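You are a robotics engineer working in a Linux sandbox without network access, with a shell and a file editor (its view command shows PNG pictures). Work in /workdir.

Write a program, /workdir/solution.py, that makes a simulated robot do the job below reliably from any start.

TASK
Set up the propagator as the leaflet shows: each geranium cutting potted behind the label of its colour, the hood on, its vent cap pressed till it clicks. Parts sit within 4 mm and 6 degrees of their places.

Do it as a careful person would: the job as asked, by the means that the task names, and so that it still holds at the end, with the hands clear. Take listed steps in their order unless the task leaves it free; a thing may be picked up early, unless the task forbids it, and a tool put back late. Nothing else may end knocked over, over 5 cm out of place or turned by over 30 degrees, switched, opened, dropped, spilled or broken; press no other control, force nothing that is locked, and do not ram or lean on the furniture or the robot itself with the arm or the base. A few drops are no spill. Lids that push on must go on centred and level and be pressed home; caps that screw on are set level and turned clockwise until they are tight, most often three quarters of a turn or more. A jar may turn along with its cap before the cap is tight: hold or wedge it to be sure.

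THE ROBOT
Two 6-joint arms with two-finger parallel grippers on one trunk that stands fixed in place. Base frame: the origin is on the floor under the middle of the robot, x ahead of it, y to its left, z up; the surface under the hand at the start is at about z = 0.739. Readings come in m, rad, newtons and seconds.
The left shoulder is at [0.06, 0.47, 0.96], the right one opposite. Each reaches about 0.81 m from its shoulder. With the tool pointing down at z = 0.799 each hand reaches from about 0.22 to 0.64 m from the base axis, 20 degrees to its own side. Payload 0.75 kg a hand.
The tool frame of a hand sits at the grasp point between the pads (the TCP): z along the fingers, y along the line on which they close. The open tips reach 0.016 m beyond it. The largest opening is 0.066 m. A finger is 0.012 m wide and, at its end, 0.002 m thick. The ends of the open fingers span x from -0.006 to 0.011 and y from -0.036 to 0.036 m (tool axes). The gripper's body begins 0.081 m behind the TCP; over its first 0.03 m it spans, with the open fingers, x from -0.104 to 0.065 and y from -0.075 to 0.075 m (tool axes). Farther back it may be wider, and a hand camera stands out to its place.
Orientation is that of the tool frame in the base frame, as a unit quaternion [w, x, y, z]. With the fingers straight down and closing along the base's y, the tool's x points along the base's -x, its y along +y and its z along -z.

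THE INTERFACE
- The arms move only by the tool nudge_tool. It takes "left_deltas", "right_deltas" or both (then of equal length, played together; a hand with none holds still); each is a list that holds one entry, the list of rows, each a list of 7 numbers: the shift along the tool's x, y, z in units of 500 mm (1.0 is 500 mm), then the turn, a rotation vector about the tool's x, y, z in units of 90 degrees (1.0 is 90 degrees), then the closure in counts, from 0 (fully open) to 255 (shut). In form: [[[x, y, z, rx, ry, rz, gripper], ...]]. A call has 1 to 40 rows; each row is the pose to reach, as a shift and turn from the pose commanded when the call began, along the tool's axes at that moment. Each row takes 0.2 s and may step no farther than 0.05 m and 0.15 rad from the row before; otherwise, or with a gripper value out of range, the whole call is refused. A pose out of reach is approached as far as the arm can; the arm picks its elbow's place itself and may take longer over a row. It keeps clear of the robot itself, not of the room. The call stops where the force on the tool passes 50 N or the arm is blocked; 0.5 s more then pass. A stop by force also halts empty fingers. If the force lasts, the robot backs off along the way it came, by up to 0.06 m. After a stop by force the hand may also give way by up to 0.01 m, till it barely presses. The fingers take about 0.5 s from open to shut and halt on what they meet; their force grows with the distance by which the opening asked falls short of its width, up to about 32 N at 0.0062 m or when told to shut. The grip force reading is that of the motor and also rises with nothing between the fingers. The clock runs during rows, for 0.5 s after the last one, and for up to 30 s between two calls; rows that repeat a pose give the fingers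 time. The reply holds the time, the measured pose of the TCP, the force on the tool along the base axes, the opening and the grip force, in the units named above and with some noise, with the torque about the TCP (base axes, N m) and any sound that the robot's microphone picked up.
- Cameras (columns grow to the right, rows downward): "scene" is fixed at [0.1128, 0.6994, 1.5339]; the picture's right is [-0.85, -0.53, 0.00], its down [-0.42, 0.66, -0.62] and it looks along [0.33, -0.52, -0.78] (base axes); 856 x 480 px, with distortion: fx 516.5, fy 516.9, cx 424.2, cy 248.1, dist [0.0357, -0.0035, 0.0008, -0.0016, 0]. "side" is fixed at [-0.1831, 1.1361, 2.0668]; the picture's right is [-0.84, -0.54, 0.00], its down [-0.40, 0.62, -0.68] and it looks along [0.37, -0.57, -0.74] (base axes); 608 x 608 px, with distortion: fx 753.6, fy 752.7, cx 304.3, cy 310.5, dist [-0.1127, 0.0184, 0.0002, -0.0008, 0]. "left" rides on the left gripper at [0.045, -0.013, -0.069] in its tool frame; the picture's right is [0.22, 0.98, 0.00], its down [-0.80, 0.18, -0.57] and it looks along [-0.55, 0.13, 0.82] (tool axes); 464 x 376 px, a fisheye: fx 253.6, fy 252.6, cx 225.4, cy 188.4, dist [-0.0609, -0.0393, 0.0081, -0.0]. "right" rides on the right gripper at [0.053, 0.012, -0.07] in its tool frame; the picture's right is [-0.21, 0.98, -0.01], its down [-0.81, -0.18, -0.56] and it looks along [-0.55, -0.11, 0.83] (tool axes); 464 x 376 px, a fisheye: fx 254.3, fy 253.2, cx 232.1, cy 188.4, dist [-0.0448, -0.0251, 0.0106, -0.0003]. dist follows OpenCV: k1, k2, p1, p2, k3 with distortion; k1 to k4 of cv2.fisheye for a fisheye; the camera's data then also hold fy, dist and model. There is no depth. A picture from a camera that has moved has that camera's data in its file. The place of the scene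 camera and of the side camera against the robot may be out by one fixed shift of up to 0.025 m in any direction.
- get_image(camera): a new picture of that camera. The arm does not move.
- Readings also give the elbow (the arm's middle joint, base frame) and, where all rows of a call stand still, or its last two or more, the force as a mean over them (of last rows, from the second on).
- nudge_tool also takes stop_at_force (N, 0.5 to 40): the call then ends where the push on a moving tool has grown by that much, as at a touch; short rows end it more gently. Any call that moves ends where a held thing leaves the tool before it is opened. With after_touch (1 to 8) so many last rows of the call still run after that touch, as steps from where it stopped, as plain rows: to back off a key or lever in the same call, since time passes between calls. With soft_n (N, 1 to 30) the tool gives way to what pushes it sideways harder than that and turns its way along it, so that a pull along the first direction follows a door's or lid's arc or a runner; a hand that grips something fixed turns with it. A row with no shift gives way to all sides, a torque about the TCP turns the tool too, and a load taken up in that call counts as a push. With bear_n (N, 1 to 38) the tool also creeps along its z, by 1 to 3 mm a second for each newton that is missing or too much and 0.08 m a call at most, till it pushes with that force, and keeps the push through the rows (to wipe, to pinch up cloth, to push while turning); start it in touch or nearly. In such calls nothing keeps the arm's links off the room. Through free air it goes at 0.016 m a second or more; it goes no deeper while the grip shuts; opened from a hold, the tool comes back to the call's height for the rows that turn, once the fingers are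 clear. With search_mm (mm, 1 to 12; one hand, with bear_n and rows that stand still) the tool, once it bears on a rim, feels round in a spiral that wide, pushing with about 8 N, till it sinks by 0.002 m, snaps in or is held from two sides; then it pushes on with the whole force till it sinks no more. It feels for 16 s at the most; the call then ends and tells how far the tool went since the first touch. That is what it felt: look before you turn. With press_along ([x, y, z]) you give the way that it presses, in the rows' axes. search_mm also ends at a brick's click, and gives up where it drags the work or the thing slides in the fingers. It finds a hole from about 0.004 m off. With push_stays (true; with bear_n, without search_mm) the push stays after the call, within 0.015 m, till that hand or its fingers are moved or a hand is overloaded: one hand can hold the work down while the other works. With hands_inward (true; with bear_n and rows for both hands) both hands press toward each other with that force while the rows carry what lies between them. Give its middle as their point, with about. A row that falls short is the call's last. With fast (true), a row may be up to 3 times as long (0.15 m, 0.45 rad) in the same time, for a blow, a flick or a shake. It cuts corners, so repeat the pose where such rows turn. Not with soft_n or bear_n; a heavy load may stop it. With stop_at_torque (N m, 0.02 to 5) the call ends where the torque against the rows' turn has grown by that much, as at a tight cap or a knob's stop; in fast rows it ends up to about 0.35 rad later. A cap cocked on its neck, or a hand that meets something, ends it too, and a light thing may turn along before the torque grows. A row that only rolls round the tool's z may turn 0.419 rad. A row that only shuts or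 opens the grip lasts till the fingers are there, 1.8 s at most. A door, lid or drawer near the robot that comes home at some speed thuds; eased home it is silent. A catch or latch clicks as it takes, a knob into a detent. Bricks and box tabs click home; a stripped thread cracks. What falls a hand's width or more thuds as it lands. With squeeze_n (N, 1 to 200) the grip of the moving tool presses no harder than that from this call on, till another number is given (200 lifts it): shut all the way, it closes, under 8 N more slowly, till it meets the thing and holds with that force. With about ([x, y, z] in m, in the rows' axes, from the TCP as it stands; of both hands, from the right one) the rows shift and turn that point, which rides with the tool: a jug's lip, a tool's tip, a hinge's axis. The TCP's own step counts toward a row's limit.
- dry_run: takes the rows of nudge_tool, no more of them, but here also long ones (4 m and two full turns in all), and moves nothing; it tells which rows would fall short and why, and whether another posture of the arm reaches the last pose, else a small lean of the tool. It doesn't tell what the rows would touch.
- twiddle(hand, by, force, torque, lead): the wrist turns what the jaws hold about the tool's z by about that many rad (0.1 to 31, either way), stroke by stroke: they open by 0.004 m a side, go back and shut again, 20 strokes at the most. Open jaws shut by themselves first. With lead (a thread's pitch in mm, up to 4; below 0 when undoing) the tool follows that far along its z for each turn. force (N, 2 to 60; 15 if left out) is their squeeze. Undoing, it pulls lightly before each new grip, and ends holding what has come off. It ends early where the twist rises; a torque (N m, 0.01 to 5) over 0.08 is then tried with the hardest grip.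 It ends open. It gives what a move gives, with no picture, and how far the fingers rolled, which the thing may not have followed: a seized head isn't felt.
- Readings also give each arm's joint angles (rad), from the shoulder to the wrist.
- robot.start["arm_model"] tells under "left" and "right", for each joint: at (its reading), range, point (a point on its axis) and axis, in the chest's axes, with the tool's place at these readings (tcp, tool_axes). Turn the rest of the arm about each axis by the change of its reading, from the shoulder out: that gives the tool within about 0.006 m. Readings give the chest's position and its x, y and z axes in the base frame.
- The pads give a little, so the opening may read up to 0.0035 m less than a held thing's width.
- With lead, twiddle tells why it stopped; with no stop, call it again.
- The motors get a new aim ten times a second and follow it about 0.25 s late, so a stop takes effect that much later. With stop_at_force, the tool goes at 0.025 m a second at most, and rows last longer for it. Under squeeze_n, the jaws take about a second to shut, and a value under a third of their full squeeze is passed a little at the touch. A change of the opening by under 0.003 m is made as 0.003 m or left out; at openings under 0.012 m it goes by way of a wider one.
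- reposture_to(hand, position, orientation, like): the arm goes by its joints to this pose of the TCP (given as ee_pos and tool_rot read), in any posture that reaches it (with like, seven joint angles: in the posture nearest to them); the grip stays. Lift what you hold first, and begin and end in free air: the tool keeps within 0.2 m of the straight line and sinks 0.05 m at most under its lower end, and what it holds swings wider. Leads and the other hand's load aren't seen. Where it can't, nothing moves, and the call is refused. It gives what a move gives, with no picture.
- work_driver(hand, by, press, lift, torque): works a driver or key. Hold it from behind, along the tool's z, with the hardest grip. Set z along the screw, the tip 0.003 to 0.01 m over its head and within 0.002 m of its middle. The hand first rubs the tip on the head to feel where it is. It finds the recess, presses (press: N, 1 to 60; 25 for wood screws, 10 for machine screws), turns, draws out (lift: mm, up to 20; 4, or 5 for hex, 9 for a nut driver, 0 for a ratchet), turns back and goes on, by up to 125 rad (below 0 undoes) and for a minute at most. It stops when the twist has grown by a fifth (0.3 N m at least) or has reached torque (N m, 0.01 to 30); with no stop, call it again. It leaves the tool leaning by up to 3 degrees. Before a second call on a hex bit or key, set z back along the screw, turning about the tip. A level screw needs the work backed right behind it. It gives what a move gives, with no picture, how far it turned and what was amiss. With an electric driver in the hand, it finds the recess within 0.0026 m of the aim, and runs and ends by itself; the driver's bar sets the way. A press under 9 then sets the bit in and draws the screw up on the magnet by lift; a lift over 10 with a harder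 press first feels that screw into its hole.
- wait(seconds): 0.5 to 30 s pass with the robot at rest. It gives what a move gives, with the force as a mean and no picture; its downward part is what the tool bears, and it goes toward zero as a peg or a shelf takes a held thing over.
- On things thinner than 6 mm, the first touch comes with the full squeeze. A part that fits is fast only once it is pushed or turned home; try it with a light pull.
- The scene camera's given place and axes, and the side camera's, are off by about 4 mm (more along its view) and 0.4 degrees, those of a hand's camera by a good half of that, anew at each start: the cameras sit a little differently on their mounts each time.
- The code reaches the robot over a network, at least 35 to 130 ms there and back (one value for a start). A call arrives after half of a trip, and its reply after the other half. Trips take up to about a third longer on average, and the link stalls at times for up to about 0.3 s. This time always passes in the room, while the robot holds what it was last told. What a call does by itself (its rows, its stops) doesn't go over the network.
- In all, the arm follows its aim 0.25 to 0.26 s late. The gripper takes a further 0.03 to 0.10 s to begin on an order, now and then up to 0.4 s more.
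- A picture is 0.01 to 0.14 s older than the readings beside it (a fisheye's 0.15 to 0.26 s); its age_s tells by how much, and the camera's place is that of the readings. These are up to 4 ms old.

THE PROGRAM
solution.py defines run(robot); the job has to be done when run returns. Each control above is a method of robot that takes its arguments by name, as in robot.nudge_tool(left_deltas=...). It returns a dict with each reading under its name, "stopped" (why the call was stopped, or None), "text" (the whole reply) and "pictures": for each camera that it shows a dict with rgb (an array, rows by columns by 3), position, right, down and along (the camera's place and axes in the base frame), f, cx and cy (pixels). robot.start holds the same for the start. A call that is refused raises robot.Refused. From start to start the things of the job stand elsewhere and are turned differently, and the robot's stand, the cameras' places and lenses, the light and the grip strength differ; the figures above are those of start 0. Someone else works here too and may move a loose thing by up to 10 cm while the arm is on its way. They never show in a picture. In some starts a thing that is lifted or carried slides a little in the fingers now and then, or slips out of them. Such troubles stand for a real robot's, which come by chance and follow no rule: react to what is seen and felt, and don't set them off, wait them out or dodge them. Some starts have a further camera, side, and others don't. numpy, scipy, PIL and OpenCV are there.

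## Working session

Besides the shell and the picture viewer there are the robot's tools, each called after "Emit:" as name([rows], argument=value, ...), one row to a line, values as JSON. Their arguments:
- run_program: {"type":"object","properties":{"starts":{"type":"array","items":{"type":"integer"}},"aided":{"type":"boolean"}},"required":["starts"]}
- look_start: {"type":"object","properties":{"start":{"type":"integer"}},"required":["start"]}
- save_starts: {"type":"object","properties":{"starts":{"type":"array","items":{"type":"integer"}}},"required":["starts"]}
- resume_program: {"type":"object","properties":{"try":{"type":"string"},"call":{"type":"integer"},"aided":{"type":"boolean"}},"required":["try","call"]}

Start 0 reads:
t: 0.0
left_ee_pos: [0.2709, 0.1046, 1.0738]
left_tool_rot: [-0.003, 0.001, 1.0, 0.006]
left_ft_force: [0.4, 0.2, -0.4]
left_ft_torque: [0.0, -0.03, 0.0]
left_finger_gap: 0.0661
left_finger_force: 0.1
left_joint angles: [1.047, 0.23, 0.0, 1.223, 0.0, 1.702, 1.045]
left_elbow: [0.1228, 0.3601, 1.239]
right_ee_pos: [0.383, -0.1674, 0.983]
right_tool_rot: [-0.005, 0.0, 1.0, -0.004]
right_ft_force: [-0.7, -0.1, 0.5]
right_ft_torque: [0.01, -0.03, -0.01]
right_finger_gap: 0.0661
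right_finger_force: 0.1
right_joint angles: [0.752, 0.312, 0.0, 1.407, 0.002, 1.436, 0.75]
right_elbow: [0.1692, -0.3681, 1.227]
chest position: [0.0001, -0.0, 0.9599]
chest axes: [[1.0, -0.0004, 0.0], [0.0004, 1.0, 0.0], [0.0, 0.0, 1.0]]
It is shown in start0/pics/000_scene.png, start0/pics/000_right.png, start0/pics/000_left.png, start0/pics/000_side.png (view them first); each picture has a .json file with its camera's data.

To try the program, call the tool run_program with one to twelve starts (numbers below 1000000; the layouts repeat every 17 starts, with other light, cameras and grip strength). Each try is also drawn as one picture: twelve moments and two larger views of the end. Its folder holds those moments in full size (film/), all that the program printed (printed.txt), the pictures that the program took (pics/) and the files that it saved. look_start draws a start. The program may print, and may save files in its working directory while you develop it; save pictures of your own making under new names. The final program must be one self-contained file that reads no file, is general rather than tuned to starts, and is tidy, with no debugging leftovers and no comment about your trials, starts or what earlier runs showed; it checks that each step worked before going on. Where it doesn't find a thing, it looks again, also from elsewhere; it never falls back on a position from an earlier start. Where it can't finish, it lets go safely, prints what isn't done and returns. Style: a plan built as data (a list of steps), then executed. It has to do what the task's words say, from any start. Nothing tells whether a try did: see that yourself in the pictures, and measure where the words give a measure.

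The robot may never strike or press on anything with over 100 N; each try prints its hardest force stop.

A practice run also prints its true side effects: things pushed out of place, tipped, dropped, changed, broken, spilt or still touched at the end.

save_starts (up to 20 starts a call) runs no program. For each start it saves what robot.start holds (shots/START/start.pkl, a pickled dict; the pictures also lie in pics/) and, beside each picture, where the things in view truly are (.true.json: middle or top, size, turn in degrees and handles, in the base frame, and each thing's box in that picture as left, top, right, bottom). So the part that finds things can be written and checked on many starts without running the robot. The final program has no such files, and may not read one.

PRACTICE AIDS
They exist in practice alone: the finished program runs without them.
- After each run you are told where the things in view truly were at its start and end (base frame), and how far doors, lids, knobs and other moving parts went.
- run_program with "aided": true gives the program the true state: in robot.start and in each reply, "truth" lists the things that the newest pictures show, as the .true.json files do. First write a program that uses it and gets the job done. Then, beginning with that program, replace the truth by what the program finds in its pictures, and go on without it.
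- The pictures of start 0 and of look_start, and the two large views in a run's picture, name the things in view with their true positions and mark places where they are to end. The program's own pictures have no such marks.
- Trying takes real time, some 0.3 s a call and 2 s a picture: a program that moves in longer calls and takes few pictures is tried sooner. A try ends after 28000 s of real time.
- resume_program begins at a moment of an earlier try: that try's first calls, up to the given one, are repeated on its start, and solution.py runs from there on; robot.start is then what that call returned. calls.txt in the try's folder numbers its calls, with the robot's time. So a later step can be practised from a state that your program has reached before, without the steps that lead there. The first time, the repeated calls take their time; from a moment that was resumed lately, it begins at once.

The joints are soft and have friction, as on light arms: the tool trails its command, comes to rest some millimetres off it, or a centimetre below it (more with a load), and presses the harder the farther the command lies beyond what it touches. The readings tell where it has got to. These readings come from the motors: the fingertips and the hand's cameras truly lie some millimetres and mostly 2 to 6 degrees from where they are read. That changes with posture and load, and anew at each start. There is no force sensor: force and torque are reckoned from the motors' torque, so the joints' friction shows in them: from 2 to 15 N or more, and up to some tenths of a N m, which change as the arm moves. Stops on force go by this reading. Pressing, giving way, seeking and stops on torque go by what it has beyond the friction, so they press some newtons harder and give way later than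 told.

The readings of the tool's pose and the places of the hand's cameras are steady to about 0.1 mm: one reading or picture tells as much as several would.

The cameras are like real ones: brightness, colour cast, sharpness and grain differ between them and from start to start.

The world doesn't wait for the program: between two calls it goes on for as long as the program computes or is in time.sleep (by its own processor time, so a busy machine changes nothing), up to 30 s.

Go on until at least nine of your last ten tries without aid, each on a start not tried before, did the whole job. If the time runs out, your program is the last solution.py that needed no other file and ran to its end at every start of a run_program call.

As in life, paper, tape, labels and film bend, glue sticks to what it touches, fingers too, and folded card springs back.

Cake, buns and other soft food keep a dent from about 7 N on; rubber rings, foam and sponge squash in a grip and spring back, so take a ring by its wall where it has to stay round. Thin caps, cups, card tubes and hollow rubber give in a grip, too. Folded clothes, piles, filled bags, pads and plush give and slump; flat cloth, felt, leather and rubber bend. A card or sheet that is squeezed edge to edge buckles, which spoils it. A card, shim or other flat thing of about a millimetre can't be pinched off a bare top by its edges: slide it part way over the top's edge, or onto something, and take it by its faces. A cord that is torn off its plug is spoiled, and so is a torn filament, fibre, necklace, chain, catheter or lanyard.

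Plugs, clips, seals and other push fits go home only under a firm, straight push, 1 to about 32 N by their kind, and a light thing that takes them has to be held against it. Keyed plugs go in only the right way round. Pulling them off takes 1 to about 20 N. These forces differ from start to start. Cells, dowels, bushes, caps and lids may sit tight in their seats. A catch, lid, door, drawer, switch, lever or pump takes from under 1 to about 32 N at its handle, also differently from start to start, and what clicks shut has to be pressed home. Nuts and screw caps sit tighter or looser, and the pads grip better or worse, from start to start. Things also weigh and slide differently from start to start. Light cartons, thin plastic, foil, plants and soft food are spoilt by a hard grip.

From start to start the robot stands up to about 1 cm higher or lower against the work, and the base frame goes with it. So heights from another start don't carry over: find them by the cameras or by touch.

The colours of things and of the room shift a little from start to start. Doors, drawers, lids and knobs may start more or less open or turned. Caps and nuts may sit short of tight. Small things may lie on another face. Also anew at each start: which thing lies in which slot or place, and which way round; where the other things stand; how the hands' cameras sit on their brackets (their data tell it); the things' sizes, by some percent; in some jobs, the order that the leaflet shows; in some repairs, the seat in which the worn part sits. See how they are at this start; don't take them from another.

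```bash
cd /workdir; ls -laR . | head -50; for f in start0/pics/*.json; do echo $f; cat $f; echo; done; nproc; free -g; python3 -c "import cv2, scipy, numpy; print(cv2.__version__, scipy.__version__, numpy.__version__)"
```

```text
.:
total 16
drwxr-xr-x  4 agent agent 4096 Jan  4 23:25 .
drwxr-xr-x 22 root  root  4096 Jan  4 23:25 ..
drwxr-xr-x  2 agent agent 4096 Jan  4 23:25 pics
drwxr-xr-x  3 agent agent 4096 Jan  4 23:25 start0

./pics:
total 8
drwxr-xr-x 2 agent agent 4096 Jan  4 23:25 .
drwxr-xr-x 4 agent agent 4096 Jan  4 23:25 ..

./start0:
total 12
drwxr-xr-x 3 agent agent 4096 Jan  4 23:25 .
drwxr-xr-x 4 agent agent 4096 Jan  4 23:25 ..
drwxr-xr-x 2 agent agent 4096 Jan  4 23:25 pics

./start0/pics:
total 1608
drwxr-xr-x 2 agent agent   4096 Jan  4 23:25 .
drwxr-xr-x 3 agent agent   4096 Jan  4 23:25 ..
-rw-r--r-- 1 agent agent    270 Jan  1  1970 000_left.json
-rw-r--r-- 1 agent agent 243751 Jan  1  1970 000_left.png
-rw-r--r-- 1 agent agent    276 Jan  1  1970 000_right.json
-rw-r--r-- 1 agent agent 280540 Jan  1  1970 000_right.png
-rw-r--r-- 1 agent agent    278 Jan  1  1970 000_scene.json
-rw-r--r-- 1 agent agent 555225 Jan  1  1970 000_scene.png
-rw-r--r-- 1 agent agent    278 Jan  1  1970 000_side.json
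-rw-r--r-- 1 agent agent 534661 Jan  1  1970 000_side.png
start0/pics/000_left.json
{"position": [0.2266, 0.0898, 1.143], "right": [-0.213, 0.977, 0.0159], "down": [0.8074, 0.1668, 0.5659], "along": [0.5502, 0.1334, -0.8243], "f": 253.6, "cx": 225.4, "cy": 188.4, "fy": 252.6, "dist": [-0.0609, -0.0393, 0.0081, -0.0], "model": "fisheye", "age_s": 0.192}
start0/pics/000_right.json
{"position": [0.3297, -0.1544, 1.054], "right": [0.2134, 0.9769, -0.0012], "down": [0.8122, -0.1767, 0.556], "along": [0.543, -0.1196, -0.8312], "f": 254.3, "cx": 232.1, "cy": 188.4, "fy": 253.2, "dist": [-0.0448, -0.0251, 0.0106, -0.0003], "model": "fisheye", "age_s": 0.224}
start0/pics/000_scene.json
{"position": [0.1128, 0.6994, 1.5339], "right": [-0.8457, -0.5336, 0.0], "down": [-0.4185, 0.6633, -0.6204], "along": [0.3311, -0.5247, -0.7843], "f": 516.5, "cx": 424.2, "cy": 248.1, "fy": 516.9, "dist": [0.0357, -0.0035, 0.0008, -0.0016, 0], "model": "radial", "age_s": 0.132}
start0/pics/000_side.json
{"position": [-0.1831, 1.1361, 2.0668], "right": [-0.8398, -0.5429, 0.0], "down": [-0.3999, 0.6185, -0.6764], "along": [0.3673, -0.568, -0.7365], "f": 753.6, "cx": 304.3, "cy": 310.5, "fy": 752.7, "dist": [-0.1127, 0.0184, 0.0002, -0.0008, 0], "model": "radial", "age_s": 0.122}
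2
               total        used        free      shared  buff/cache   available
Mem:               3           0           3           0           0           3
Swap:              0           0           0
4.12.0 1.16.1 2.3.5
```

View /workdir/start0/pics/000_scene.png

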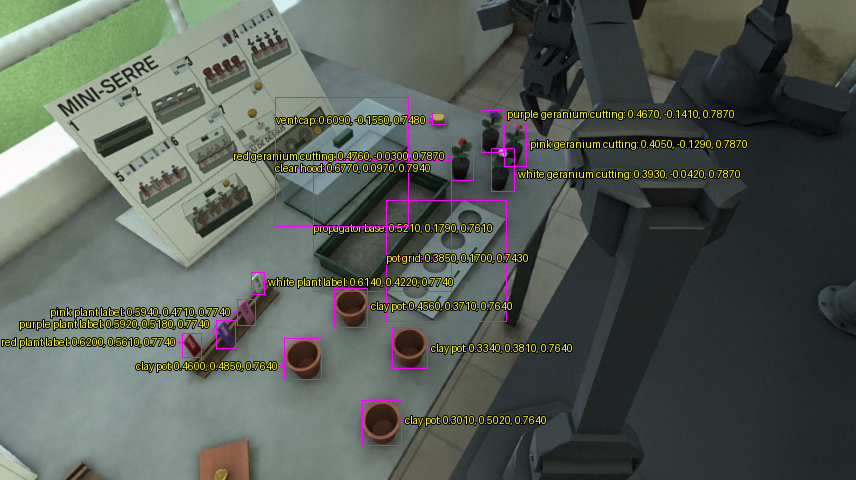

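View /workdir/start0/pics/000_right.png

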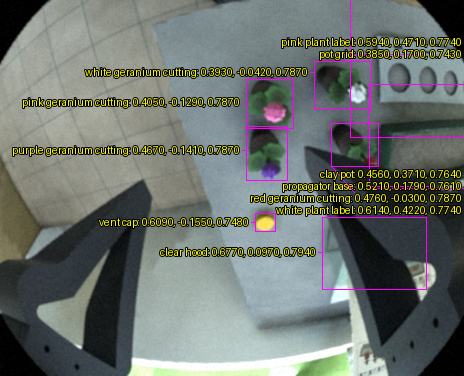

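View /workdir/start0/pics/000_left.png

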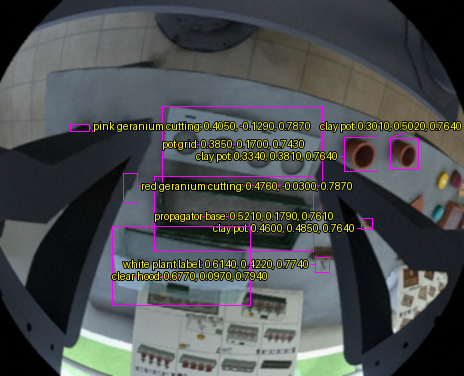

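View /workdir/start0/pics/000_side.png

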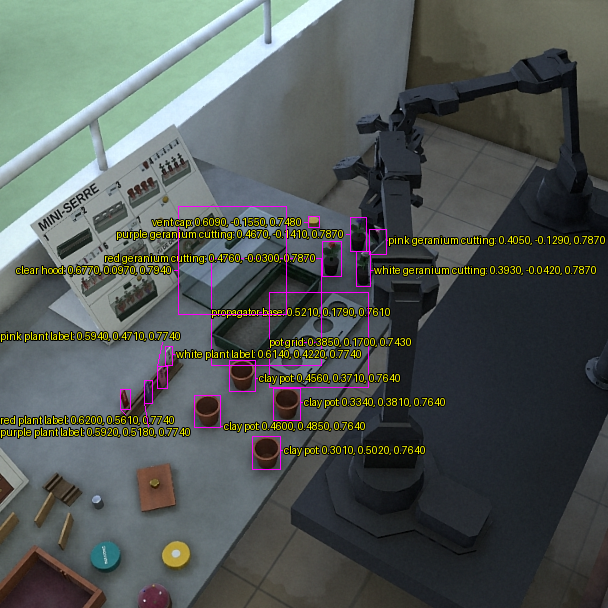

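Emit:
save_starts(starts=[0,1,2,3,4,5,6,7,8,9,10,11,12,13,14,15,16])

```text
shots/0: start.pkl, pics/000_scene.true.json, pics/000_right.true.json, pics/000_left.true.json, pics/000_side.true.json
shots/1: start.pkl, pics/000_scene.true.json, pics/000_right.true.json, pics/000_left.true.json, pics/000_side.true.json
shots/2: start.pkl, pics/000_scene.true.json, pics/000_right.true.json, pics/000_left.true.json, pics/000_side.true.json
shots/3: start.pkl, pics/000_scene.true.json, pics/000_right.true.json, pics/000_left.true.json, pics/000_side.true.json
shots/4: start.pkl, pics/000_scene.true.json, pics/000_right.true.json, pics/000_left.true.json, pics/000_side.true.json
shots/5: start.pkl, pics/000_scene.true.json, pics/000_right.true.json, pics/000_left.true.json, pics/000_side.true.json
shots/6: start.pkl, pics/000_scene.true.json, pics/000_right.true.json, pics/000_left.true.json, pics/000_side.true.json
shots/7: start.pkl, pics/000_scene.true.json, pics/000_right.true.json, pics/000_left.true.json, pics/000_side.true.json
shots/8: start.pkl, pics/000_scene.true.json, pics/000_right.true.json, pics/000_left.true.json, pics/000_side.true.json
shots/9: start.pkl, pics/000_scene.true.json, pics/000_right.true.json, pics/000_left.true.json, pics/000_side.true.json
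shots/10: start.pkl, pics/000_scene.true.json, pics/000_right.true.json, pics/000_left.true.json, pics/000_side.true.json
shots/11: start.pkl, pics/000_scene.true.json, pics/000_right.true.json, pics/000_left.true.json, pics/000_side.true.json
shots/12: start.pkl, pics/000_scene.true.json, pics/000_right.true.json, pics/000_left.true.json, pics/000_side.true.json
shots/13: start.pkl, pics/000_scene.true.json, pics/000_right.true.json, pics/000_left.true.json, pics/000_side.true.json
shots/14: start.pkl, pics/000_scene.true.json, pics/000_right.true.json, pics/000_left.true.json, pics/000_side.true.json
shots/15: start.pkl, pics/000_scene.true.json, pics/000_right.true.json, pics/000_left.true.json, pics/000_side.true.json
shots/16: start.pkl, pics/000_scene.true.json, pics/000_right.true.json, pics/000_left.true.json, pics/000_side.true.json
```

```bash
cd /workdir; ls -la shots/0 shots/0/pics; cat shots/0/pics/000_scene.true.json; python3 -c "
import pickle
d=pickle.load(open('shots/0/start.pkl','rb'))
for k,v in d.items():
    if k=='pictures':
        for c,p in v.items(): print(c,{a:(b if a!='rgb' else b.shape) for a,b in p.items()})
    else: print(k,repr(v))
"
```

```text
shots/0:
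total 3328
drwxr-xr-x  3 agent agent    4096 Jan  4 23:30 .
drwxr-xr-x 19 agent agent    4096 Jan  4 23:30 ..
drwxr-xr-x  2 agent agent    4096 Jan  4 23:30 pics
-rw-r--r--  1 agent agent 3393899 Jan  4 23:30 start.pkl

shots/0/pics:
total 1592
drwxr-xr-x 2 agent agent   4096 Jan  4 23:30 .
drwxr-xr-x 3 agent agent   4096 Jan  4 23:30 ..
-rw-r--r-- 1 agent agent    270 Jan  1  1970 000_left.json
-rw-r--r-- 1 agent agent 234542 Jan  1  1970 000_left.png
-rw-r--r-- 1 agent agent   2638 Jan  1  1970 000_left.true.json
-rw-r--r-- 1 agent agent    276 Jan  1  1970 000_right.json
-rw-r--r-- 1 agent agent 273235 Jan  1  1970 000_right.png
-rw-r--r-- 1 agent agent   2694 Jan  1  1970 000_right.true.json
-rw-r--r-- 1 agent agent    278 Jan  1  1970 000_scene.json
-rw-r--r-- 1 agent agent 543582 Jan  1  1970 000_scene.png
-rw-r--r-- 1 agent agent   2842 Jan  1  1970 000_scene.true.json
-rw-r--r-- 1 agent agent    278 Jan  1  1970 000_side.json
-rw-r--r-- 1 agent agent 530995 Jan  1  1970 000_side.png
-rw-r--r-- 1 agent agent   2843 Jan  1  1970 000_side.true.json
{"time_s": 0.0, "things": [{"name": "propagator base", "centre": [0.521, 0.179, 0.761], "size": [0.287, 0.116, 0.045], "yaw": -89.0, "tilt": 0, "foot_top_z": [0.739, 0.784], "box": [313, 160, 451, 291]}, {"name": "pot grid", "centre": [0.385, 0.17, 0.743], "size": [0.268, 0.097, 0.008], "yaw": -91.0, "tilt": 0, "foot_top_z": [0.739, 0.747], "box": [386, 200, 506, 321]}, {"name": "clay pot", "centre": [0.334, 0.381, 0.764], "size": [0.054, 0.054, 0.049], "yaw": -134.0, "tilt": 0, "foot_top_z": [0.739, 0.789], "box": [392, 327, 427, 368]}, {"name": "red geranium cutting", "centre": [0.476, -0.03, 0.787], "size": [0.046, 0.044, 0.096], "yaw": -19.0, "tilt": 0, "foot_top_z": [0.739, 0.835], "box": [451, 137, 473, 180]}, {"name":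 "red plant label", "centre": [0.62, 0.561, 0.774], "size": [0.017, 0.003, 0.059], "yaw": 104.0, "tilt": 0, "foot_top_z": [0.745, 0.803], "box": [182, 333, 201, 357]}, {"name": "clay pot", "centre": [0.301, 0.502, 0.764], "size": [0.054, 0.054, 0.049], "yaw": 80.0, "tilt": 0, "foot_top_z": [0.739, 0.789], "box": [362, 400, 401, 445]}, {"name": "white geranium cutting", "centre": [0.393, -0.042, 0.787], "size": [0.046, 0.045, 0.096], "yaw": -107.0, "tilt": 0, "foot_top_z": [0.739, 0.835], "box": [491, 148, 514, 191]}, {"name": "white plant label", "centre": [0.614, 0.422, 0.774], "size": [0.017, 0.003, 0.059], "yaw": 94.0, "tilt": 0, "foot_top_z": [0.745, 0.803], "box": [251, 272, 264, 294]}, {"name": "clay pot", "centre": [0.456, 0.371, 0.764], "size": [0.054, 0.054, 0.049], "yaw": -86.0, "tilt": 0, "foot_top_z": [0.739, 0.789], "box": [334, 288, 367, 327]}, {"name": "pink geranium cutting", "centre": [0.405, -0.129, 0.787], "size": [0.045, 0.045, 0.096], "yaw": -169.0, "tilt": 0, "foot_top_z": [0.739, 0.835], "box": [504, 123, 526, 166]}, {"name": "pink plant label", "centre": [0.594, 0.471, 0.774], "size": [0.017, 0.003, 0.059], "yaw": 94.0, "tilt": 0, "foot_top_z": [0.745, 0.803], "box": [237, 299, 255, 325]}, {"name": "clay pot", "centre": [0.46, 0.485, 0.764], "size": [0.054, 0.054, 0.049], "yaw": 160.0, "tilt": 0, "foot_top_z": [0.739, 0.789], "box": [284, 338, 321, 379]}, {"name": "purple geranium cutting", "centre": [0.467, -0.141, 0.787], "size": [0.045, 0.046, 0.096], "yaw": -83.0, "tilt": 0, "foot_top_z": [0.739, 0.835], "box": [481, 110, 503, 152]}, {"name": "purple plant label", "centre": [0.592, 0.518, 0.774], "size": [0.017, 0.003, 0.059], "yaw": 99.0, "tilt": 0, "foot_top_z": [0.745, 0.803], "box": [216, 320, 235, 348]}, {"name": "clear hood", "centre": [0.677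, 0.097, 0.794], "size": [0.278, 0.108, 0.109], "yaw": -92.0, "tilt": 0, "foot_top_z": [0.739, 0.848], "box": [275, 97, 408, 226]}, {"name": "vent cap", "centre": [0.609, -0.155, 0.748], "size": [0.03, 0.03, 0.017], "yaw": -110.0, "tilt": 0, "foot_top_z": [0.739, 0.756], "box": [432, 113, 445, 124]}]}stopped None
text 't: 0.0\nleft_ee_pos: [0.2709, 0.1046, 1.0738]\nleft_tool_rot: [-0.003, 0.001, 1.0, 0.006]\nleft_ft_force: [0.4, 0.2, -0.4]\nleft_ft_torque: [0.0, -0.03, 0.0]\nleft_finger_gap: 0.0661\nleft_finger_force: 0.1\nleft_joint angles: [1.047, 0.23, 0.0, 1.223, 0.0, 1.702, 1.045]\nleft_elbow: [0.1228, 0.3601, 1.239]\nright_ee_pos: [0.383, -0.1674, 0.983]\nright_tool_rot: [-0.005, 0.0, 1.0, -0.004]\nright_ft_force: [-0.7, -0.1, 0.5]\nright_ft_torque: [0.01, -0.03, -0.01]\nright_finger_gap: 0.0661\nright_finger_force: 0.1\nright_joint angles: [0.752, 0.312, 0.0, 1.407, 0.002, 1.436, 0.75]\nright_elbow: [0.1692, -0.3681, 1.227]\nchest position: [0.0001, -0.0, 0.9599]\nchest axes: [[1.0, -0.0004, 0.0], [0.0004, 1.0, 0.0], [0.0, 0.0, 1.0]]'
t 0.0
left_ee_pos [0.2709, 0.1046, 1.0738]
left_tool_rot [-0.003, 0.001, 1.0, 0.006]
left_ft_force [0.4, 0.2, -0.4]
left_ft_torque [0.0, -0.03, 0.0]
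left_finger_gap 0.0661
left_finger_force 0.1
left_joint angles [1.047, 0.23, 0.0, 1.223, 0.0, 1.702, 1.045]
left_elbow [0.1228, 0.3601, 1.239]
right_ee_pos [0.383, -0.1674, 0.983]
right_tool_rot [-0.005, 0.0, 1.0, -0.004]
right_ft_force [-0.7, -0.1, 0.5]
right_ft_torque [0.01, -0.03, -0.01]
right_finger_gap 0.0661
right_finger_force 0.1
right_joint angles [0.752, 0.312, 0.0, 1.407, 0.002, 1.436, 0.75]
right_elbow [0.1692, -0.3681, 1.227]
chest position [0.0001, -0.0, 0.9599]
chest axes [[1.0, -0.0004, 0.0], [0.0004, 1.0, 0.0], [0.0, 0.0, 1.0]]
scene {'position': array([0.1128, 0.6994, 1.5339]), 'right': array([-0.8457, -0.5336,  0.    ]), 'down': array([-0.4185,  0.6633, -0.6204]), 'along': array([ 0.3311, -0.5247, -0.7843]), 'f': 516.5, 'cx': 424.2, 'cy': 248.1, 'fy': 516.9, 'dist': array([ 0.0357, -0.0035,  0.0008, -0.0016,  0.    ]), 'model': 'radial', 'age_s': 0.132, 'rgb': (480, 856, 3)}
right {'position': array([ 0.3297, -0.1544,  1.054 ]), 'right': array([ 0.2134,  0.9769, -0.0012]), 'down': array([ 0.8122, -0.1767,  0.556 ]), 'along': array([ 0.543 , -0.1196, -0.8312]), 'f': 254.3, 'cx': 232.1, 'cy': 188.4, 'fy': 253.2, 'dist': array([-0.0448, -0.0251,  0.0106, -0.0003]), 'model': 'fisheye', 'age_s': 0.224, 'rgb': (376, 464, 3)}
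left {'position': array([0.2266, 0.0898, 1.143 ]), 'right': array([-0.213 ,  0.977 ,  0.0159]), 'down': array([0.8074, 0.1668, 0.5659]), 'along': array([ 0.5502,  0.1334, -0.8243]), 'f': 253.6, 'cx': 225.4, 'cy': 188.4, 'fy': 252.6, 'dist': array([-0.0609, -0.0393,  0.0081, -0.    ]), 'model': 'fisheye', 'age_s': 0.192, 'rgb': (376, 464, 3)}
side {'position': array([-0.1831,  1.1361,  2.0668]), 'right': array([-0.8398, -0.5429,  0.    ]), 'down': array([-0.3999,  0.6185, -0.6764]), 'along': array([ 0.3673, -0.568 , -0.7365]), 'f': 753.6, 'cx': 304.3, 'cy': 310.5, 'fy': 752.7, 'dist': array([-0.1127,  0.0184,  0.0002, -0.0008,  0.    ]), 'model': 'radial', 'age_s': 0.122, 'rgb': (608, 608, 3)}
arm_model {'left': {'at': [1.0479, 0.23003, 0.0, 1.22365, -0.0007, 1.70152, 1.04632], 'range': [[-3.05433, 3.05433], [-1.81514, 1.22173], [0.0, 0.0], [0.03491, 3.10669], [-3.05433, 3.05433], [-1.8326, 2.19911], [-3.05433, 3.05433]], 'point': [[0.06, 0.47, -0.048], [0.06, 0.47, 0.0], [0.06, 0.47, 0.0], [0.1231, 0.3605, 0.2785], [0.2223, 0.1884, 0.3019], [0.2719, 0.1024, 0.3136], [0.2712, 0.1036, 0.2089]], 'axis': [[0.0, 0.0, -1.0], [0.8664, 0.4994, 0.0], [0.0, 0.0, 0.0], [0.8664, 0.4994, 0.0], [-0.4959, 0.8605, -0.1169], [0.8664, 0.4994, 0.0006], [0.0062, -0.0121, 0.9999]], 'slides': [False, False, False, False, False, False, False], 'tcp': [0.2707, 0.1048, 0.1139], 'tool_axes': [[-1.0, 0.0007, 0.0055], [0.0008, 0.9999, 0.0121], [-0.0054, 0.0121, -0.9999]]}, 'right': {'at': [0.75276, 0.31241, 0.0, 1.40708, 0.00087, 1.43658, 0.75084], 'range': [[-3.05433, 3.05433], [-1.81514, 1.22173], [0.0, 0.0], [0.03491, 3.10669], [-3.05433, 3.05433], [-1.8326, 2.19911], [-3.05433, 3.05433]], 'point': [[0.06, -0.47, -0.0481], [0.06, -0.47, 0.0], [0.06, -0.47, 0.0], [0.1687, -0.3682, 0.2672], [0.313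, -0.233, 0.2375], [0.3852, -0.1654, 0.2227], [0.384, -0.1664, 0.118]], 'axis': [[0.0, 0.0, 1.0], [-0.6836, 0.7298, 0.0], [0.0, 0.0, 0.0], [-0.6836, 0.7298, 0.0], [0.7218, 0.6761, -0.1481], [-0.6835, 0.7299, 0.0009], [-0.0112, -0.0092, -0.9999]], 'slides': [False, False, False, False, False, False, False], 'tcp': [0.383, -0.1672, 0.023], 'tool_axes': [[-0.9999, -0.0009, 0.0104], [-0.001, 1.0, -0.0092], [-0.0104, -0.0092, -0.9999]]}}
```

```bash
cd /workdir; mkdir -p v; python3 -c "
import cv2, numpy as np
im=cv2.imread('shots/0/pics/000_scene.png')
cv2.imwrite('v/a.png',cv2.resize(im[0:280,30:360],None,fx=4,fy=4,interpolation=cv2.INTER_CUBIC))
cv2.imwrite('v/b.png',cv2.resize(im[80:460,160:560],None,fx=3,fy=3,interpolation=cv2.INTER_CUBIC))
ims=[cv2.imread(f'shots/{i}/pics/000_scene.png') for i in range(17)]
print([i.shape for i in ims])
"
python3 - <<'E'
import json,pickle
for s in range(17):
    d=pickle.load(open(f'/workdir/shots/{s}/start.pkl','rb'))
    th={}
    for c in d['pictures']:
        for t in json.load(open(f'/workdir/shots/{s}/pics/000_{c}.true.json'))['things']:
            th[(t['name'],tuple(t['centre']))]=t
    print('== start',s,d['left_ee_pos'],d['right_ee_pos'],{c:(p['position'].round(2).tolist(),p['rgb'].shape[:2],p['f']) for c,p in d['pictures'].items() if c in('scene','side')})
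    if s<3:
      for k in sorted(th):
        t=th[k]; print('  ',t['name'],t['centre'],t['size'],t['yaw'],t['tilt'],t['foot_top_z'])
E
```

```text
[(480, 856, 3), (480, 856, 3), (480, 856, 3), (480, 856, 3), (480, 856, 3), (480, 856, 3), (480, 856, 3), (480, 856, 3), (480, 856, 3), (480, 856, 3), (480, 856, 3), (480, 856, 3), (480, 856, 3), (480, 856, 3), (480, 856, 3), (480, 856, 3), (480, 856, 3)]
== start 0 [0.2709, 0.1046, 1.0738] [0.383, -0.1674, 0.983] {'scene': ([0.11, 0.7, 1.53], (480, 856), 516.5), 'side': ([-0.18, 1.14, 2.07], (608, 608), 753.6)}
   clay pot [0.301, 0.502, 0.764] [0.054, 0.054, 0.049] 80.0 0 [0.739, 0.789]
   clay pot [0.334, 0.381, 0.764] [0.054, 0.054, 0.049] -134.0 0 [0.739, 0.789]
   clay pot [0.456, 0.371, 0.764] [0.054, 0.054, 0.049] -86.0 0 [0.739, 0.789]
   clay pot [0.46, 0.485, 0.764] [0.054, 0.054, 0.049] 160.0 0 [0.739, 0.789]
   clear hood [0.677, 0.097, 0.794] [0.278, 0.108, 0.109] -92.0 0 [0.739, 0.848]
   pink geranium cutting [0.405, -0.129, 0.787] [0.045, 0.045, 0.096] -169.0 0 [0.739, 0.835]
   pink plant label [0.594, 0.471, 0.774] [0.017, 0.003, 0.059] 94.0 0 [0.745, 0.803]
   pot grid [0.385, 0.17, 0.743] [0.268, 0.097, 0.008] -91.0 0 [0.739, 0.747]
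   propagator base [0.521, 0.179, 0.761] [0.287, 0.116, 0.045] -89.0 0 [0.739, 0.784]
   purple geranium cutting [0.467, -0.141, 0.787] [0.045, 0.046, 0.096] -83.0 0 [0.739, 0.835]
   purple plant label [0.592, 0.518, 0.774] [0.017, 0.003, 0.059] 99.0 0 [0.745, 0.803]
   red geranium cutting [0.476, -0.03, 0.787] [0.046, 0.044, 0.096] -19.0 0 [0.739, 0.835]
   red plant label [0.62, 0.561, 0.774] [0.017, 0.003, 0.059] 104.0 0 [0.745, 0.803]
   vent cap [0.609, -0.155, 0.748] [0.03, 0.03, 0.017] -110.0 0 [0.739, 0.756]
   white geranium cutting [0.393, -0.042, 0.787] [0.046, 0.045, 0.096] -107.0 0 [0.739, 0.835]
   white plant label [0.614, 0.422, 0.774] [0.017, 0.003, 0.059] 94.0 0 [0.745, 0.803]
== start 1 [0.2753, 0.092, 1.0565] [0.3179, -0.157, 1.0488] {'scene': ([0.16, 0.82, 1.39], (480, 856), 485.9), 'side': ([-0.05, 1.3, 1.94], (608, 608), 746.2)}
   clay pot [0.292, 0.507, 0.775] [0.057, 0.057, 0.052] -98.0 0 [0.749, 0.801]
   clay pot [0.358, 0.352, 0.775] [0.057, 0.057, 0.052] -127.0 0 [0.749, 0.801]
   clay pot [0.396, 0.481, 0.775] [0.057, 0.057, 0.052] -118.0 0 [0.749, 0.801]
   clay pot [0.456, 0.342, 0.775] [0.057, 0.057, 0.052] -71.0 0 [0.749, 0.801]
   clear hood [0.65, 0.07, 0.807] [0.292, 0.113, 0.115] -83.0 0 [0.749, 0.864]
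   pink geranium cutting [0.362, -0.034, 0.8] [0.047, 0.047, 0.101] -134.0 0 [0.749, 0.85]
   pink plant label [0.564, 0.428, 0.785] [0.018, 0.003, 0.062] 82.0 0 [0.754, 0.816]
   pot grid [0.352, 0.152, 0.753] [0.281, 0.102, 0.008] -92.0 0 [0.749, 0.757]
   propagator base [0.487, 0.141, 0.773] [0.301, 0.122, 0.047] -90.0 0 [0.749, 0.796]
   purple geranium cutting [0.472, -0.187, 0.8] [0.047, 0.049, 0.101] -43.0 0 [0.749, 0.85]
   purple plant label [0.531, 0.343, 0.785] [0.018, 0.003, 0.062] 88.0 0 [0.754, 0.816]
   red geranium cutting [0.442, -0.067, 0.8] [0.048, 0.046, 0.101] -118.0 0 [0.749, 0.85]
   red plant label [0.563, 0.482, 0.785] [0.018, 0.003, 0.062] 73.0 0 [0.754, 0.816]
   vent cap [0.601, -0.119, 0.758] [0.032, 0.032, 0.018] -98.0 0 [0.749, 0.767]
   white geranium cutting [0.356, -0.171, 0.8] [0.049, 0.047, 0.101] -126.0 0 [0.749, 0.85]
   white plant label [0.532, 0.39, 0.785] [0.018, 0.003, 0.062] 93.0 0 [0.754, 0.816]
== start 2 [0.3894, 0.6243, 1.0332] [0.3493, -0.2814, 1.05] {'scene': ([0.0, -0.22, 1.65], (480, 856), 467.6), 'side': ([0.16, 0.87, 1.93], (608, 608), 738.8)}
   clay pot [0.323, 0.297, 0.756] [0.053, 0.053, 0.048] -73.0 0 [0.732, 0.781]
   clay pot [0.33, 0.394, 0.756] [0.053, 0.053, 0.048] -100.0 0 [0.732, 0.781]
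   clay pot [0.414, 0.328, 0.756] [0.053, 0.053, 0.048] -80.0 0 [0.732, 0.781]
   clay pot [0.439, 0.252, 0.756] [0.053, 0.053, 0.048] -93.0 0 [0.732, 0.781]
   clear hood [0.616, 0.019, 0.786] [0.273, 0.106, 0.107] -101.0 0 [0.732, 0.839]
   pink geranium cutting [0.45, -0.211, 0.779] [0.044, 0.044, 0.094] -113.0 0 [0.732, 0.826]
   pink plant label [0.574, 0.324, 0.767] [0.017, 0.003, 0.058] 101.0 0 [0.738, 0.795]
   pot grid [0.318, 0.101, 0.736] [0.263, 0.095, 0.007] 88.0 0 [0.732, 0.74]
   propagator base [0.464, 0.041, 0.754] [0.281, 0.114, 0.044] -107.0 0 [0.732, 0.776]
   purple geranium cutting [0.327, -0.085, 0.779] [0.044, 0.045, 0.094] -99.0 0 [0.732, 0.826]
   purple plant label [0.586, 0.269, 0.767] [0.017, 0.003, 0.058] 113.0 0 [0.738, 0.795]
   red geranium cutting [0.358, -0.245, 0.779] [0.045, 0.043, 0.094] -78.0 0 [0.732, 0.826]
   red plant label [0.52, 0.389, 0.767] [0.017, 0.003, 0.058] 125.0 0 [0.738, 0.795]
   vent cap [0.536, -0.202, 0.741] [0.03, 0.03, 0.017] -103.0 0 [0.732, 0.749]
   white geranium cutting [0.407, -0.302, 0.779] [0.045, 0.044, 0.094] -90.0 0 [0.732, 0.826]
   white plant label [0.532, 0.357, 0.767] [0.017, 0.003, 0.058] 115.0 0 [0.738, 0.795]
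== start 3 [0.3475, 0.0684, 1.0181] [0.3716, -0.1912, 1.0284] {'scene': ([0.43, 0.83, 1.4], (480, 856), 497.3), 'side': ([-0.08, 1.34, 1.83], (608, 608), 738.8)}
== start 4 [0.3849, 0.3524, 1.0554] [0.3519, -0.0354, 0.9629] {'scene': ([-0.02, 0.94, 1.5], (480, 856), 628.1), 'side': ([-0.08, -0.53, 1.77], (608, 608), 753.6)}
== start 5 [0.4327, 0.3074, 1.048] [0.3494, -0.0549, 0.9606] {'scene': ([0.15, 0.96, 1.57], (480, 856), 577.9), 'side': ([0.42, -0.65, 1.8], (608, 608), 709.4)}
== start 6 [0.3566, 0.277, 1.0004] [0.3489, -0.0586, 0.9962] {'scene': ([0.13, 0.97, 1.45], (480, 856), 550.2), 'side': ([-0.28, 1.88, 2.2], (608, 608), 731.5)}
== start 7 [0.3218, 0.1477, 1.0514] [0.2729, -0.0976, 1.0617] {'scene': ([0.46, 0.91, 1.48], (480, 856), 533.2), 'side': ([0.44, 1.48, 1.96], (608, 608), 776.5)}
== start 8 [0.3377, 0.1056, 1.0164] [0.3226, -0.1447, 1.0314] {'scene': ([0.37, 0.8, 1.46], (480, 856), 479.7), 'side': ([1.02, 0.5, 1.46], (608, 608), 568.6)}
== start 9 [0.3136, 0.1651, 1.0693] [0.3454, -0.0776, 1.0128] {'scene': ([0.18, 1.01, 1.34], (480, 856), 643.0), 'side': ([0.33, -0.85, 1.5], (608, 608), 761.2)}
== start 10 [0.2702, 0.1065, 1.0743] [0.4274, -0.2327, 0.982] {'scene': ([0.26, 1.13, 1.59], (480, 856), 666.4), 'side': ([0.63, -0.56, 1.39], (608, 608), 468.6)}
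== start 11 [0.377, 0.2526, 1.017] [0.3509, -0.046, 0.9846] {'scene': ([-0.09, 0.92, 1.39], (480, 856), 640.4), 'side': ([0.96, 0.69, 1.6], (608, 608), 609.1)}
== start 12 [0.346, 0.3188, 1.0829] [0.35, -0.0494, 1.0037] {'scene': ([0.3, 1.02, 1.38], (480, 856), 510.5), 'side': ([-0.3, 1.45, 1.77], (608, 608), 746.2)}
== start 13 [0.2714, 0.104, 1.0578] [0.3433, -0.2387, 1.0776] {'scene': ([0.4, 0.68, 1.6], (480, 856), 477.1), 'side': ([-0.23, 1.3, 1.8], (608, 608), 738.8)}
== start 14 [0.2799, 0.0772, 1.0874] [0.3558, -0.2197, 1.0191] {'scene': ([0.35, 0.75, 1.56], (480, 856), 492.4), 'side': ([0.38, -0.49, 1.55], (608, 608), 584.0)}
== start 15 [0.3453, 0.0785, 1.0356] [0.3866, -0.2553, 1.0519] {'scene': ([0.04, 0.81, 1.38], (480, 856), 628.8), 'side': ([1.04, 0.48, 1.56], (608, 608), 572.7)}
== start 16 [0.3885, 0.3055, 1.0263] [0.2781, -0.0848, 1.0609] {'scene': ([-0.3, 0.72, 1.9], (480, 856), 646.8), 'side': ([0.28, -0.54, 1.9], (608, 608), 761.2)}
```

View /workdir/v/a.png

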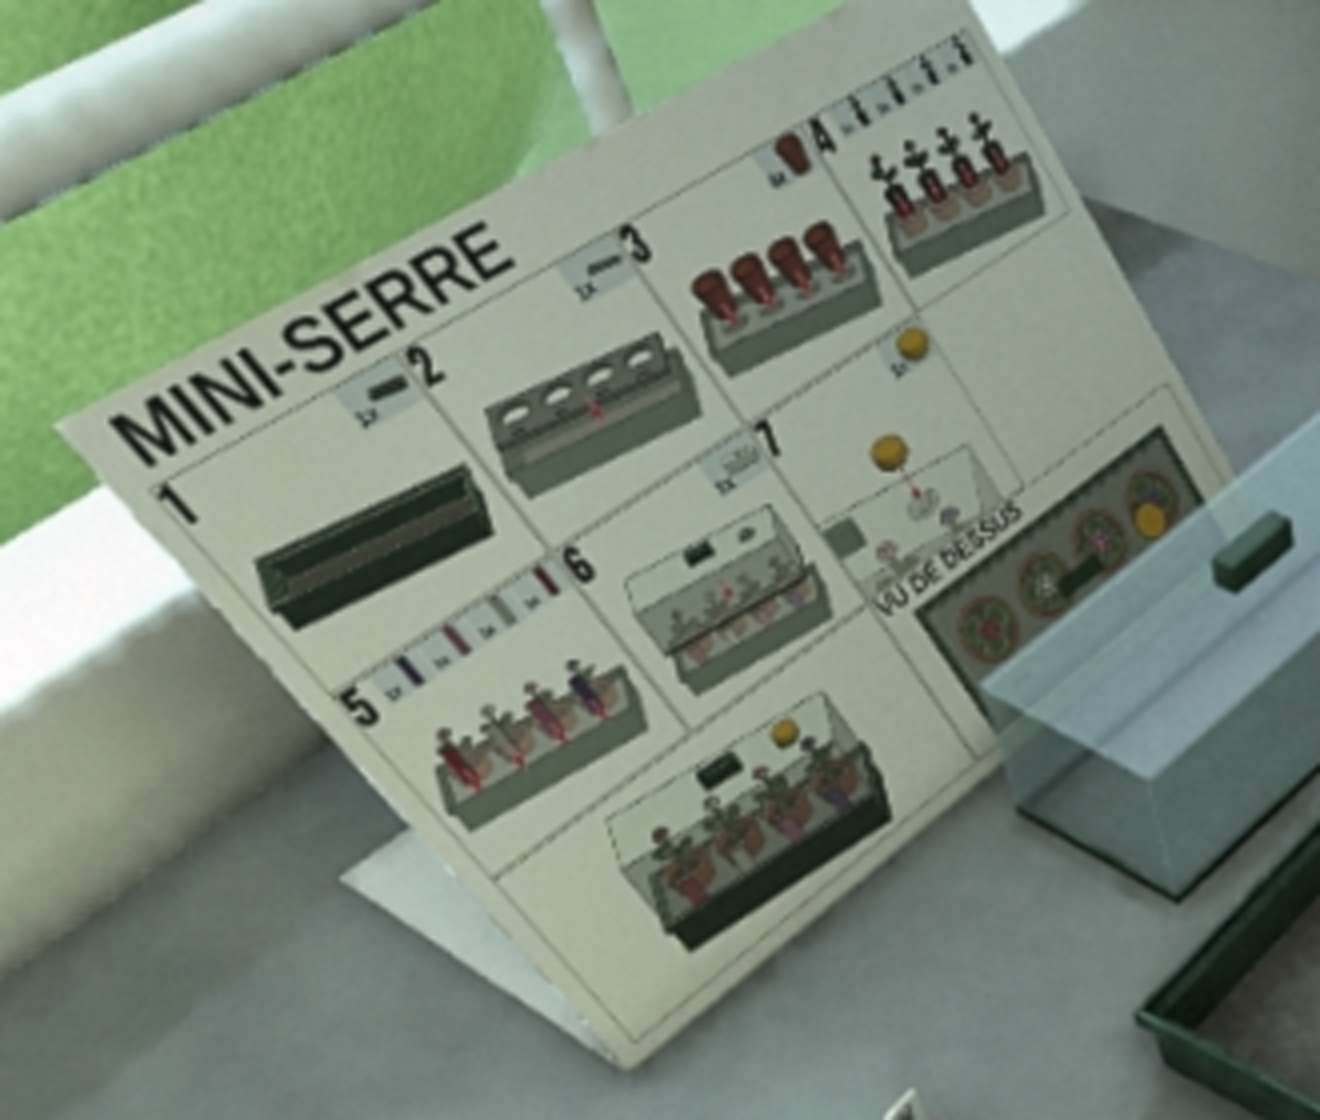

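View /workdir/v/b.png

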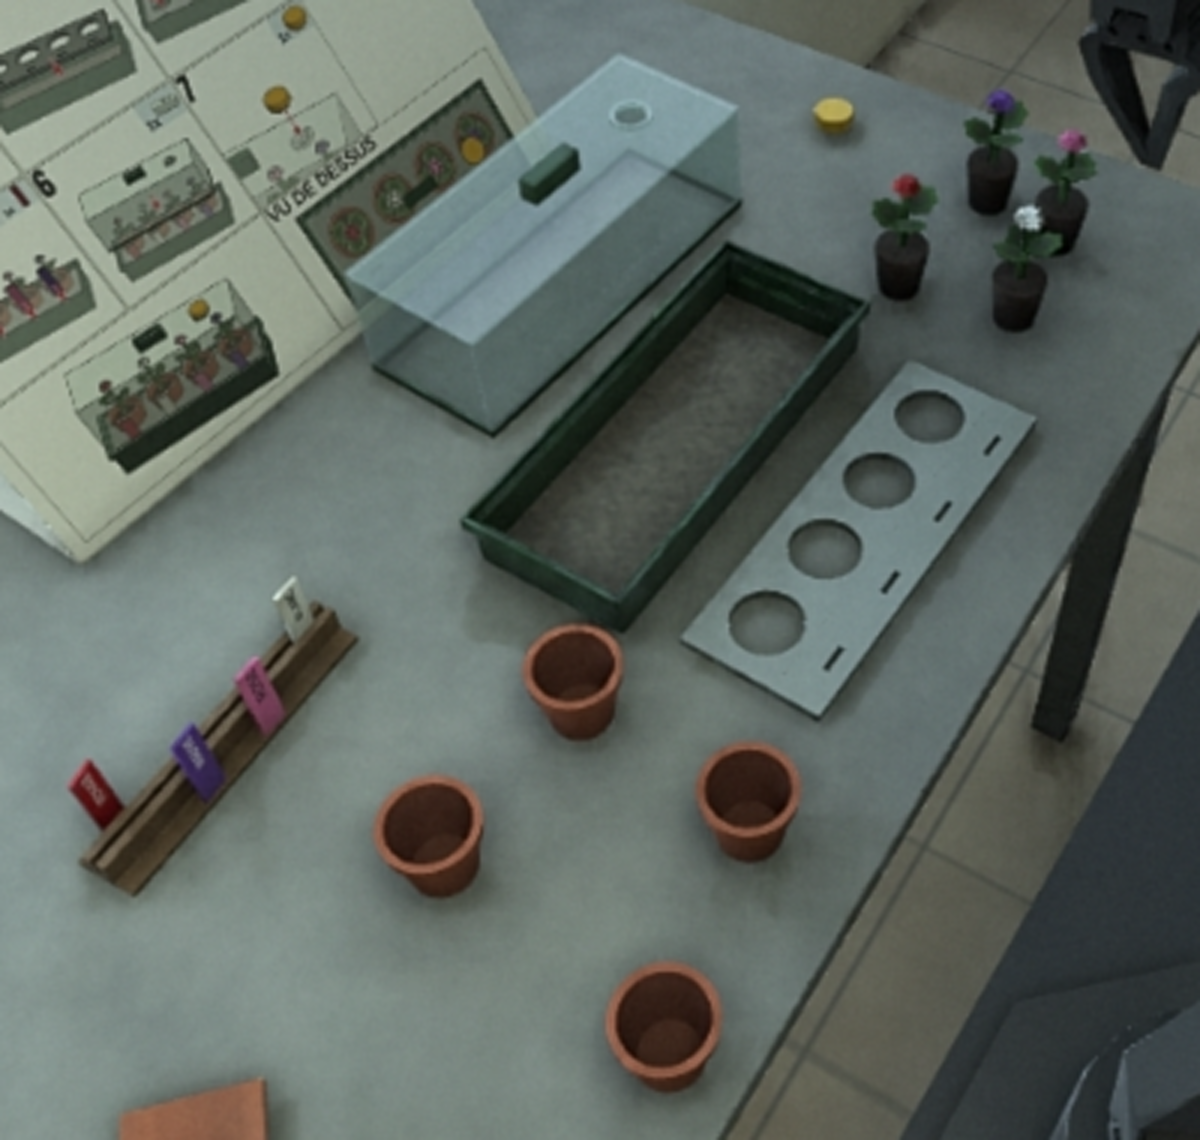

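```bash
cd /workdir; python3 - <<'E'
import cv2, numpy as np
ims=[cv2.imread(f'shots/{i}/pics/000_scene.png') for i in range(17)]
for k in range(4):
    g=[]
    for i in range(1+4*k,5+4*k):
        im=ims[i].copy(); cv2.putText(im,str(i),(5,470),0,1,(0,255,255),2); g.append(im)
    cv2.imwrite(f'v/m{k}.png',np.vstack([np.hstack(g[:2]),np.hstack(g[2:])]))
E
python3 - <<'E'
import json,pickle
for s in range(17):
    d=pickle.load(open(f'/workdir/shots/{s}/start.pkl','rb'))
    th={}
    for c in d['pictures']:
        for t in json.load(open(f'/workdir/shots/{s}/pics/000_{c}.true.json'))['things']:
            th[(t['name'],tuple(t['centre']))]=t
    T=list(th.values())
    f=lambda n:[t for t in T if n in t['name']]
    p=lambda t:'(%d,%d,%d)'%(t['centre'][0]*1000,t['centre'][1]*1000,t['yaw'])
    q=lambda t:'(%d,%d)'%(t['centre'][0]*1000,t['centre'][1]*1000)
    print(s,len(T),'z',f('base')[0]['foot_top_z'][0],f('base')[0]['size'],'base',p(f('base')[0]),'grid',p(f('grid')[0]),f('grid')[0]['tilt'],'hood',p(f('hood')[0]),'cap',[q(t)+str(t['tilt']) for t in f('cap')])
    print('     pots',*[q(t) for t in f('clay')],'cut',*[q(t) for t in f('cutting')],'lab',*[t['name'][:3]+p(t) for t in f('label')])
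E
```

```text
0 16 z 0.739 [0.287, 0.116, 0.045] base (521,179,-89) grid (385,170,-91) 0 hood (677,97,-92) cap ['(609,-155)0']
     pots (334,381) (301,502) (456,371) (460,485) cut (476,-30) (393,-42) (405,-129) (467,-141) lab red(620,561,104) whi(614,422,94) pin(594,471,94) pur(592,518,99)
1 16 z 0.749 [0.301, 0.122, 0.047] base (487,141,-90) grid (352,152,-92) 0 hood (650,70,-83) cap ['(601,-119)0']
     pots (358,352) (292,507) (456,342) (396,481) cut (442,-67) (356,-171) (362,-34) (472,-187) lab red(563,482,73) whi(532,390,93) pin(564,428,82) pur(531,343,88)
2 16 z 0.732 [0.281, 0.114, 0.044] base (464,41,-107) grid (318,101,88) 0 hood (616,19,-101) cap ['(536,-202)0']
     pots (323,297) (330,394) (439,252) (414,328) cut (358,-245) (407,-302) (450,-211) (327,-85) lab red(520,389,125) whi(532,357,115) pin(574,324,101) pur(586,269,113)
3 16 z 0.746 [0.294, 0.119, 0.046] base (501,128,-86) grid (356,111,-91) 0 hood (652,111,-86) cap ['(632,-142)0']
     pots (330,309) (325,464) (459,365) (430,452) cut (485,-154) (424,-177) (435,-94) (344,-85) lab red(605,402,-133) whi(535,327,51) pin(556,372,-123) pur(627,437,62)
4 16 z 0.747 [0.301, 0.122, 0.047] base (498,326,-90) grid (343,315,-80) 0 hood (643,279,-87) cap ['(623,60)0']
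     pots (319,504) (360,658) (389,531) (433,599) cut (331,-15) (311,111) (501,-20) (447,103) lab red(506,606,116) whi(476,710,-66) pin(538,594,-59) pur(511,667,101)
5 16 z 0.746 [0.287, 0.116, 0.045] base (487,284,-88) grid (322,308,-88) 0 hood (641,293,-77) cap ['(580,117)0']
     pots (279,504) (261,619) (438,483) (372,581) cut (509,84) (295,108) (333,-28) (502,6) lab red(643,616,-86) whi(637,559,-94) pin(637,521,-81) pur(643,697,-81)
6 16 z 0.736 [0.298, 0.12, 0.046] base (470,286,-75) grid (337,275,102) 0 hood (651,224,-75) cap ['(566,36)0']
     pots (337,467) (301,648) (423,485) (409,609) cut (473,32) (367,56) (378,-63) (430,-25) lab red(551,569,81) whi(495,483,-113) pin(535,524,-98) pur(549,623,-106)
7 16 z 0.744 [0.289, 0.117, 0.045] base (525,185,-98) grid (370,246,-95) 0 hood (676,165,-104) cap ['(519,-5)0']
     pots (394,457) (413,548) (475,412) (500,526) cut (437,-33) (317,-89) (335,0) (486,-102) lab red(622,457,99) whi(652,425,103) pin(645,566,103) pur(623,508,97)
8 16 z 0.74 [0.291, 0.118, 0.045] base (537,151,-90) grid (384,166,-97) 0 hood (680,169,-89) cap ['(533,-93)0']
     pots (356,360) (425,476) (457,401) (495,511) cut (401,-30) (320,-27) (478,-196) (494,-58) lab red(613,432,109) whi(581,517,-67) pin(584,476,113) pur(610,377,-76)
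9 16 z 0.732 [0.295, 0.119, 0.046] base (507,241,85) grid (345,245,-83) 0 hood (666,295,-86) cap ['(576,-8)0']
     pots (319,462) (324,543) (410,453) (471,561) cut (329,-41) (517,-61) (373,60) (449,35) lab red(572,559,-100) whi(584,592,73) pin(547,467,67) pur(579,512,-98)
10 16 z 0.734 [0.291, 0.118, 0.045] base (550,129,-97) grid (407,144,-92) 0 hood (688,81,-96) cap ['(627,-131)0']
     pots (410,352) (392,480) (500,374) (515,463) cut (500,-144) (363,-103) (464,-91) (417,-165) lab red(589,413,92) whi(578,355,101) pin(585,509,92) pur(597,468,94)
11 16 z 0.745 [0.282, 0.114, 0.044] base (470,264,-93) grid (338,278,-93) 0 hood (623,299,-89) cap ['(640,121)0']
     pots (327,462) (379,615) (446,476) (437,549) cut (345,97) (464,-4) (345,-73) (494,83) lab red(536,499,62) whi(569,632,-110) pin(536,542,-110) pur(535,585,74)
12 16 z 0.747 [0.29, 0.117, 0.045] base (462,284,-93) grid (330,271,-90) 0 hood (636,318,-91) cap ['(642,119)0']
     pots (314,502) (325,627) (428,509) (419,651) cut (431,78) (375,-56) (326,95) (509,-7) lab red(513,591,104) whi(519,556,-84) pin(557,508,89) pur(517,662,-80)
13 16 z 0.746 [0.301, 0.122, 0.047] base (530,135,-87) grid (391,117,-83) 0 hood (688,100,-95) cap ['(666,-158)0']
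     pots (342,332) (325,423) (438,348) (516,391) cut (423,-221) (582,-89) (434,-91) (519,-210) lab red(586,482,118) whi(566,450,104) pin(605,410,106) pur(601,361,112)
14 16 z 0.742 [0.295, 0.119, 0.046] base (539,75,-95) grid (385,98,-97) 0 hood (708,61,-100) cap ['(556,-212)0']
     pots (366,317) (422,485) (495,292) (517,365) cut (498,-181) (329,-115) (449,-115) (379,-169) lab red(621,424,-121) whi(608,366,74) pin(559,303,-95) pur(595,338,77)
15 16 z 0.746 [0.292, 0.118, 0.045] base (488,87,95) grid (334,103,-89) 0 hood (652,129,-85) cap ['(651,-135)0']
     pots (316,305) (354,438) (443,357) (483,458) cut (384,-209) (543,-199) (372,-84) (485,-109) lab red(549,495,-72) whi(576,412,106) pin(603,363,-73) pur(596,437,112)
16 16 z 0.735 [0.297, 0.12, 0.046] base (465,279,-87) grid (329,276,-91) 0 hood (606,293,-86) cap ['(597,77)0']
     pots (259,513) (306,613) (425,513) (451,592) cut (447,50) (492,-59) (367,84) (332,-50) lab red(587,574,-73) whi(607,665,96) pin(580,627,-84) pur(588,525,-99)
```

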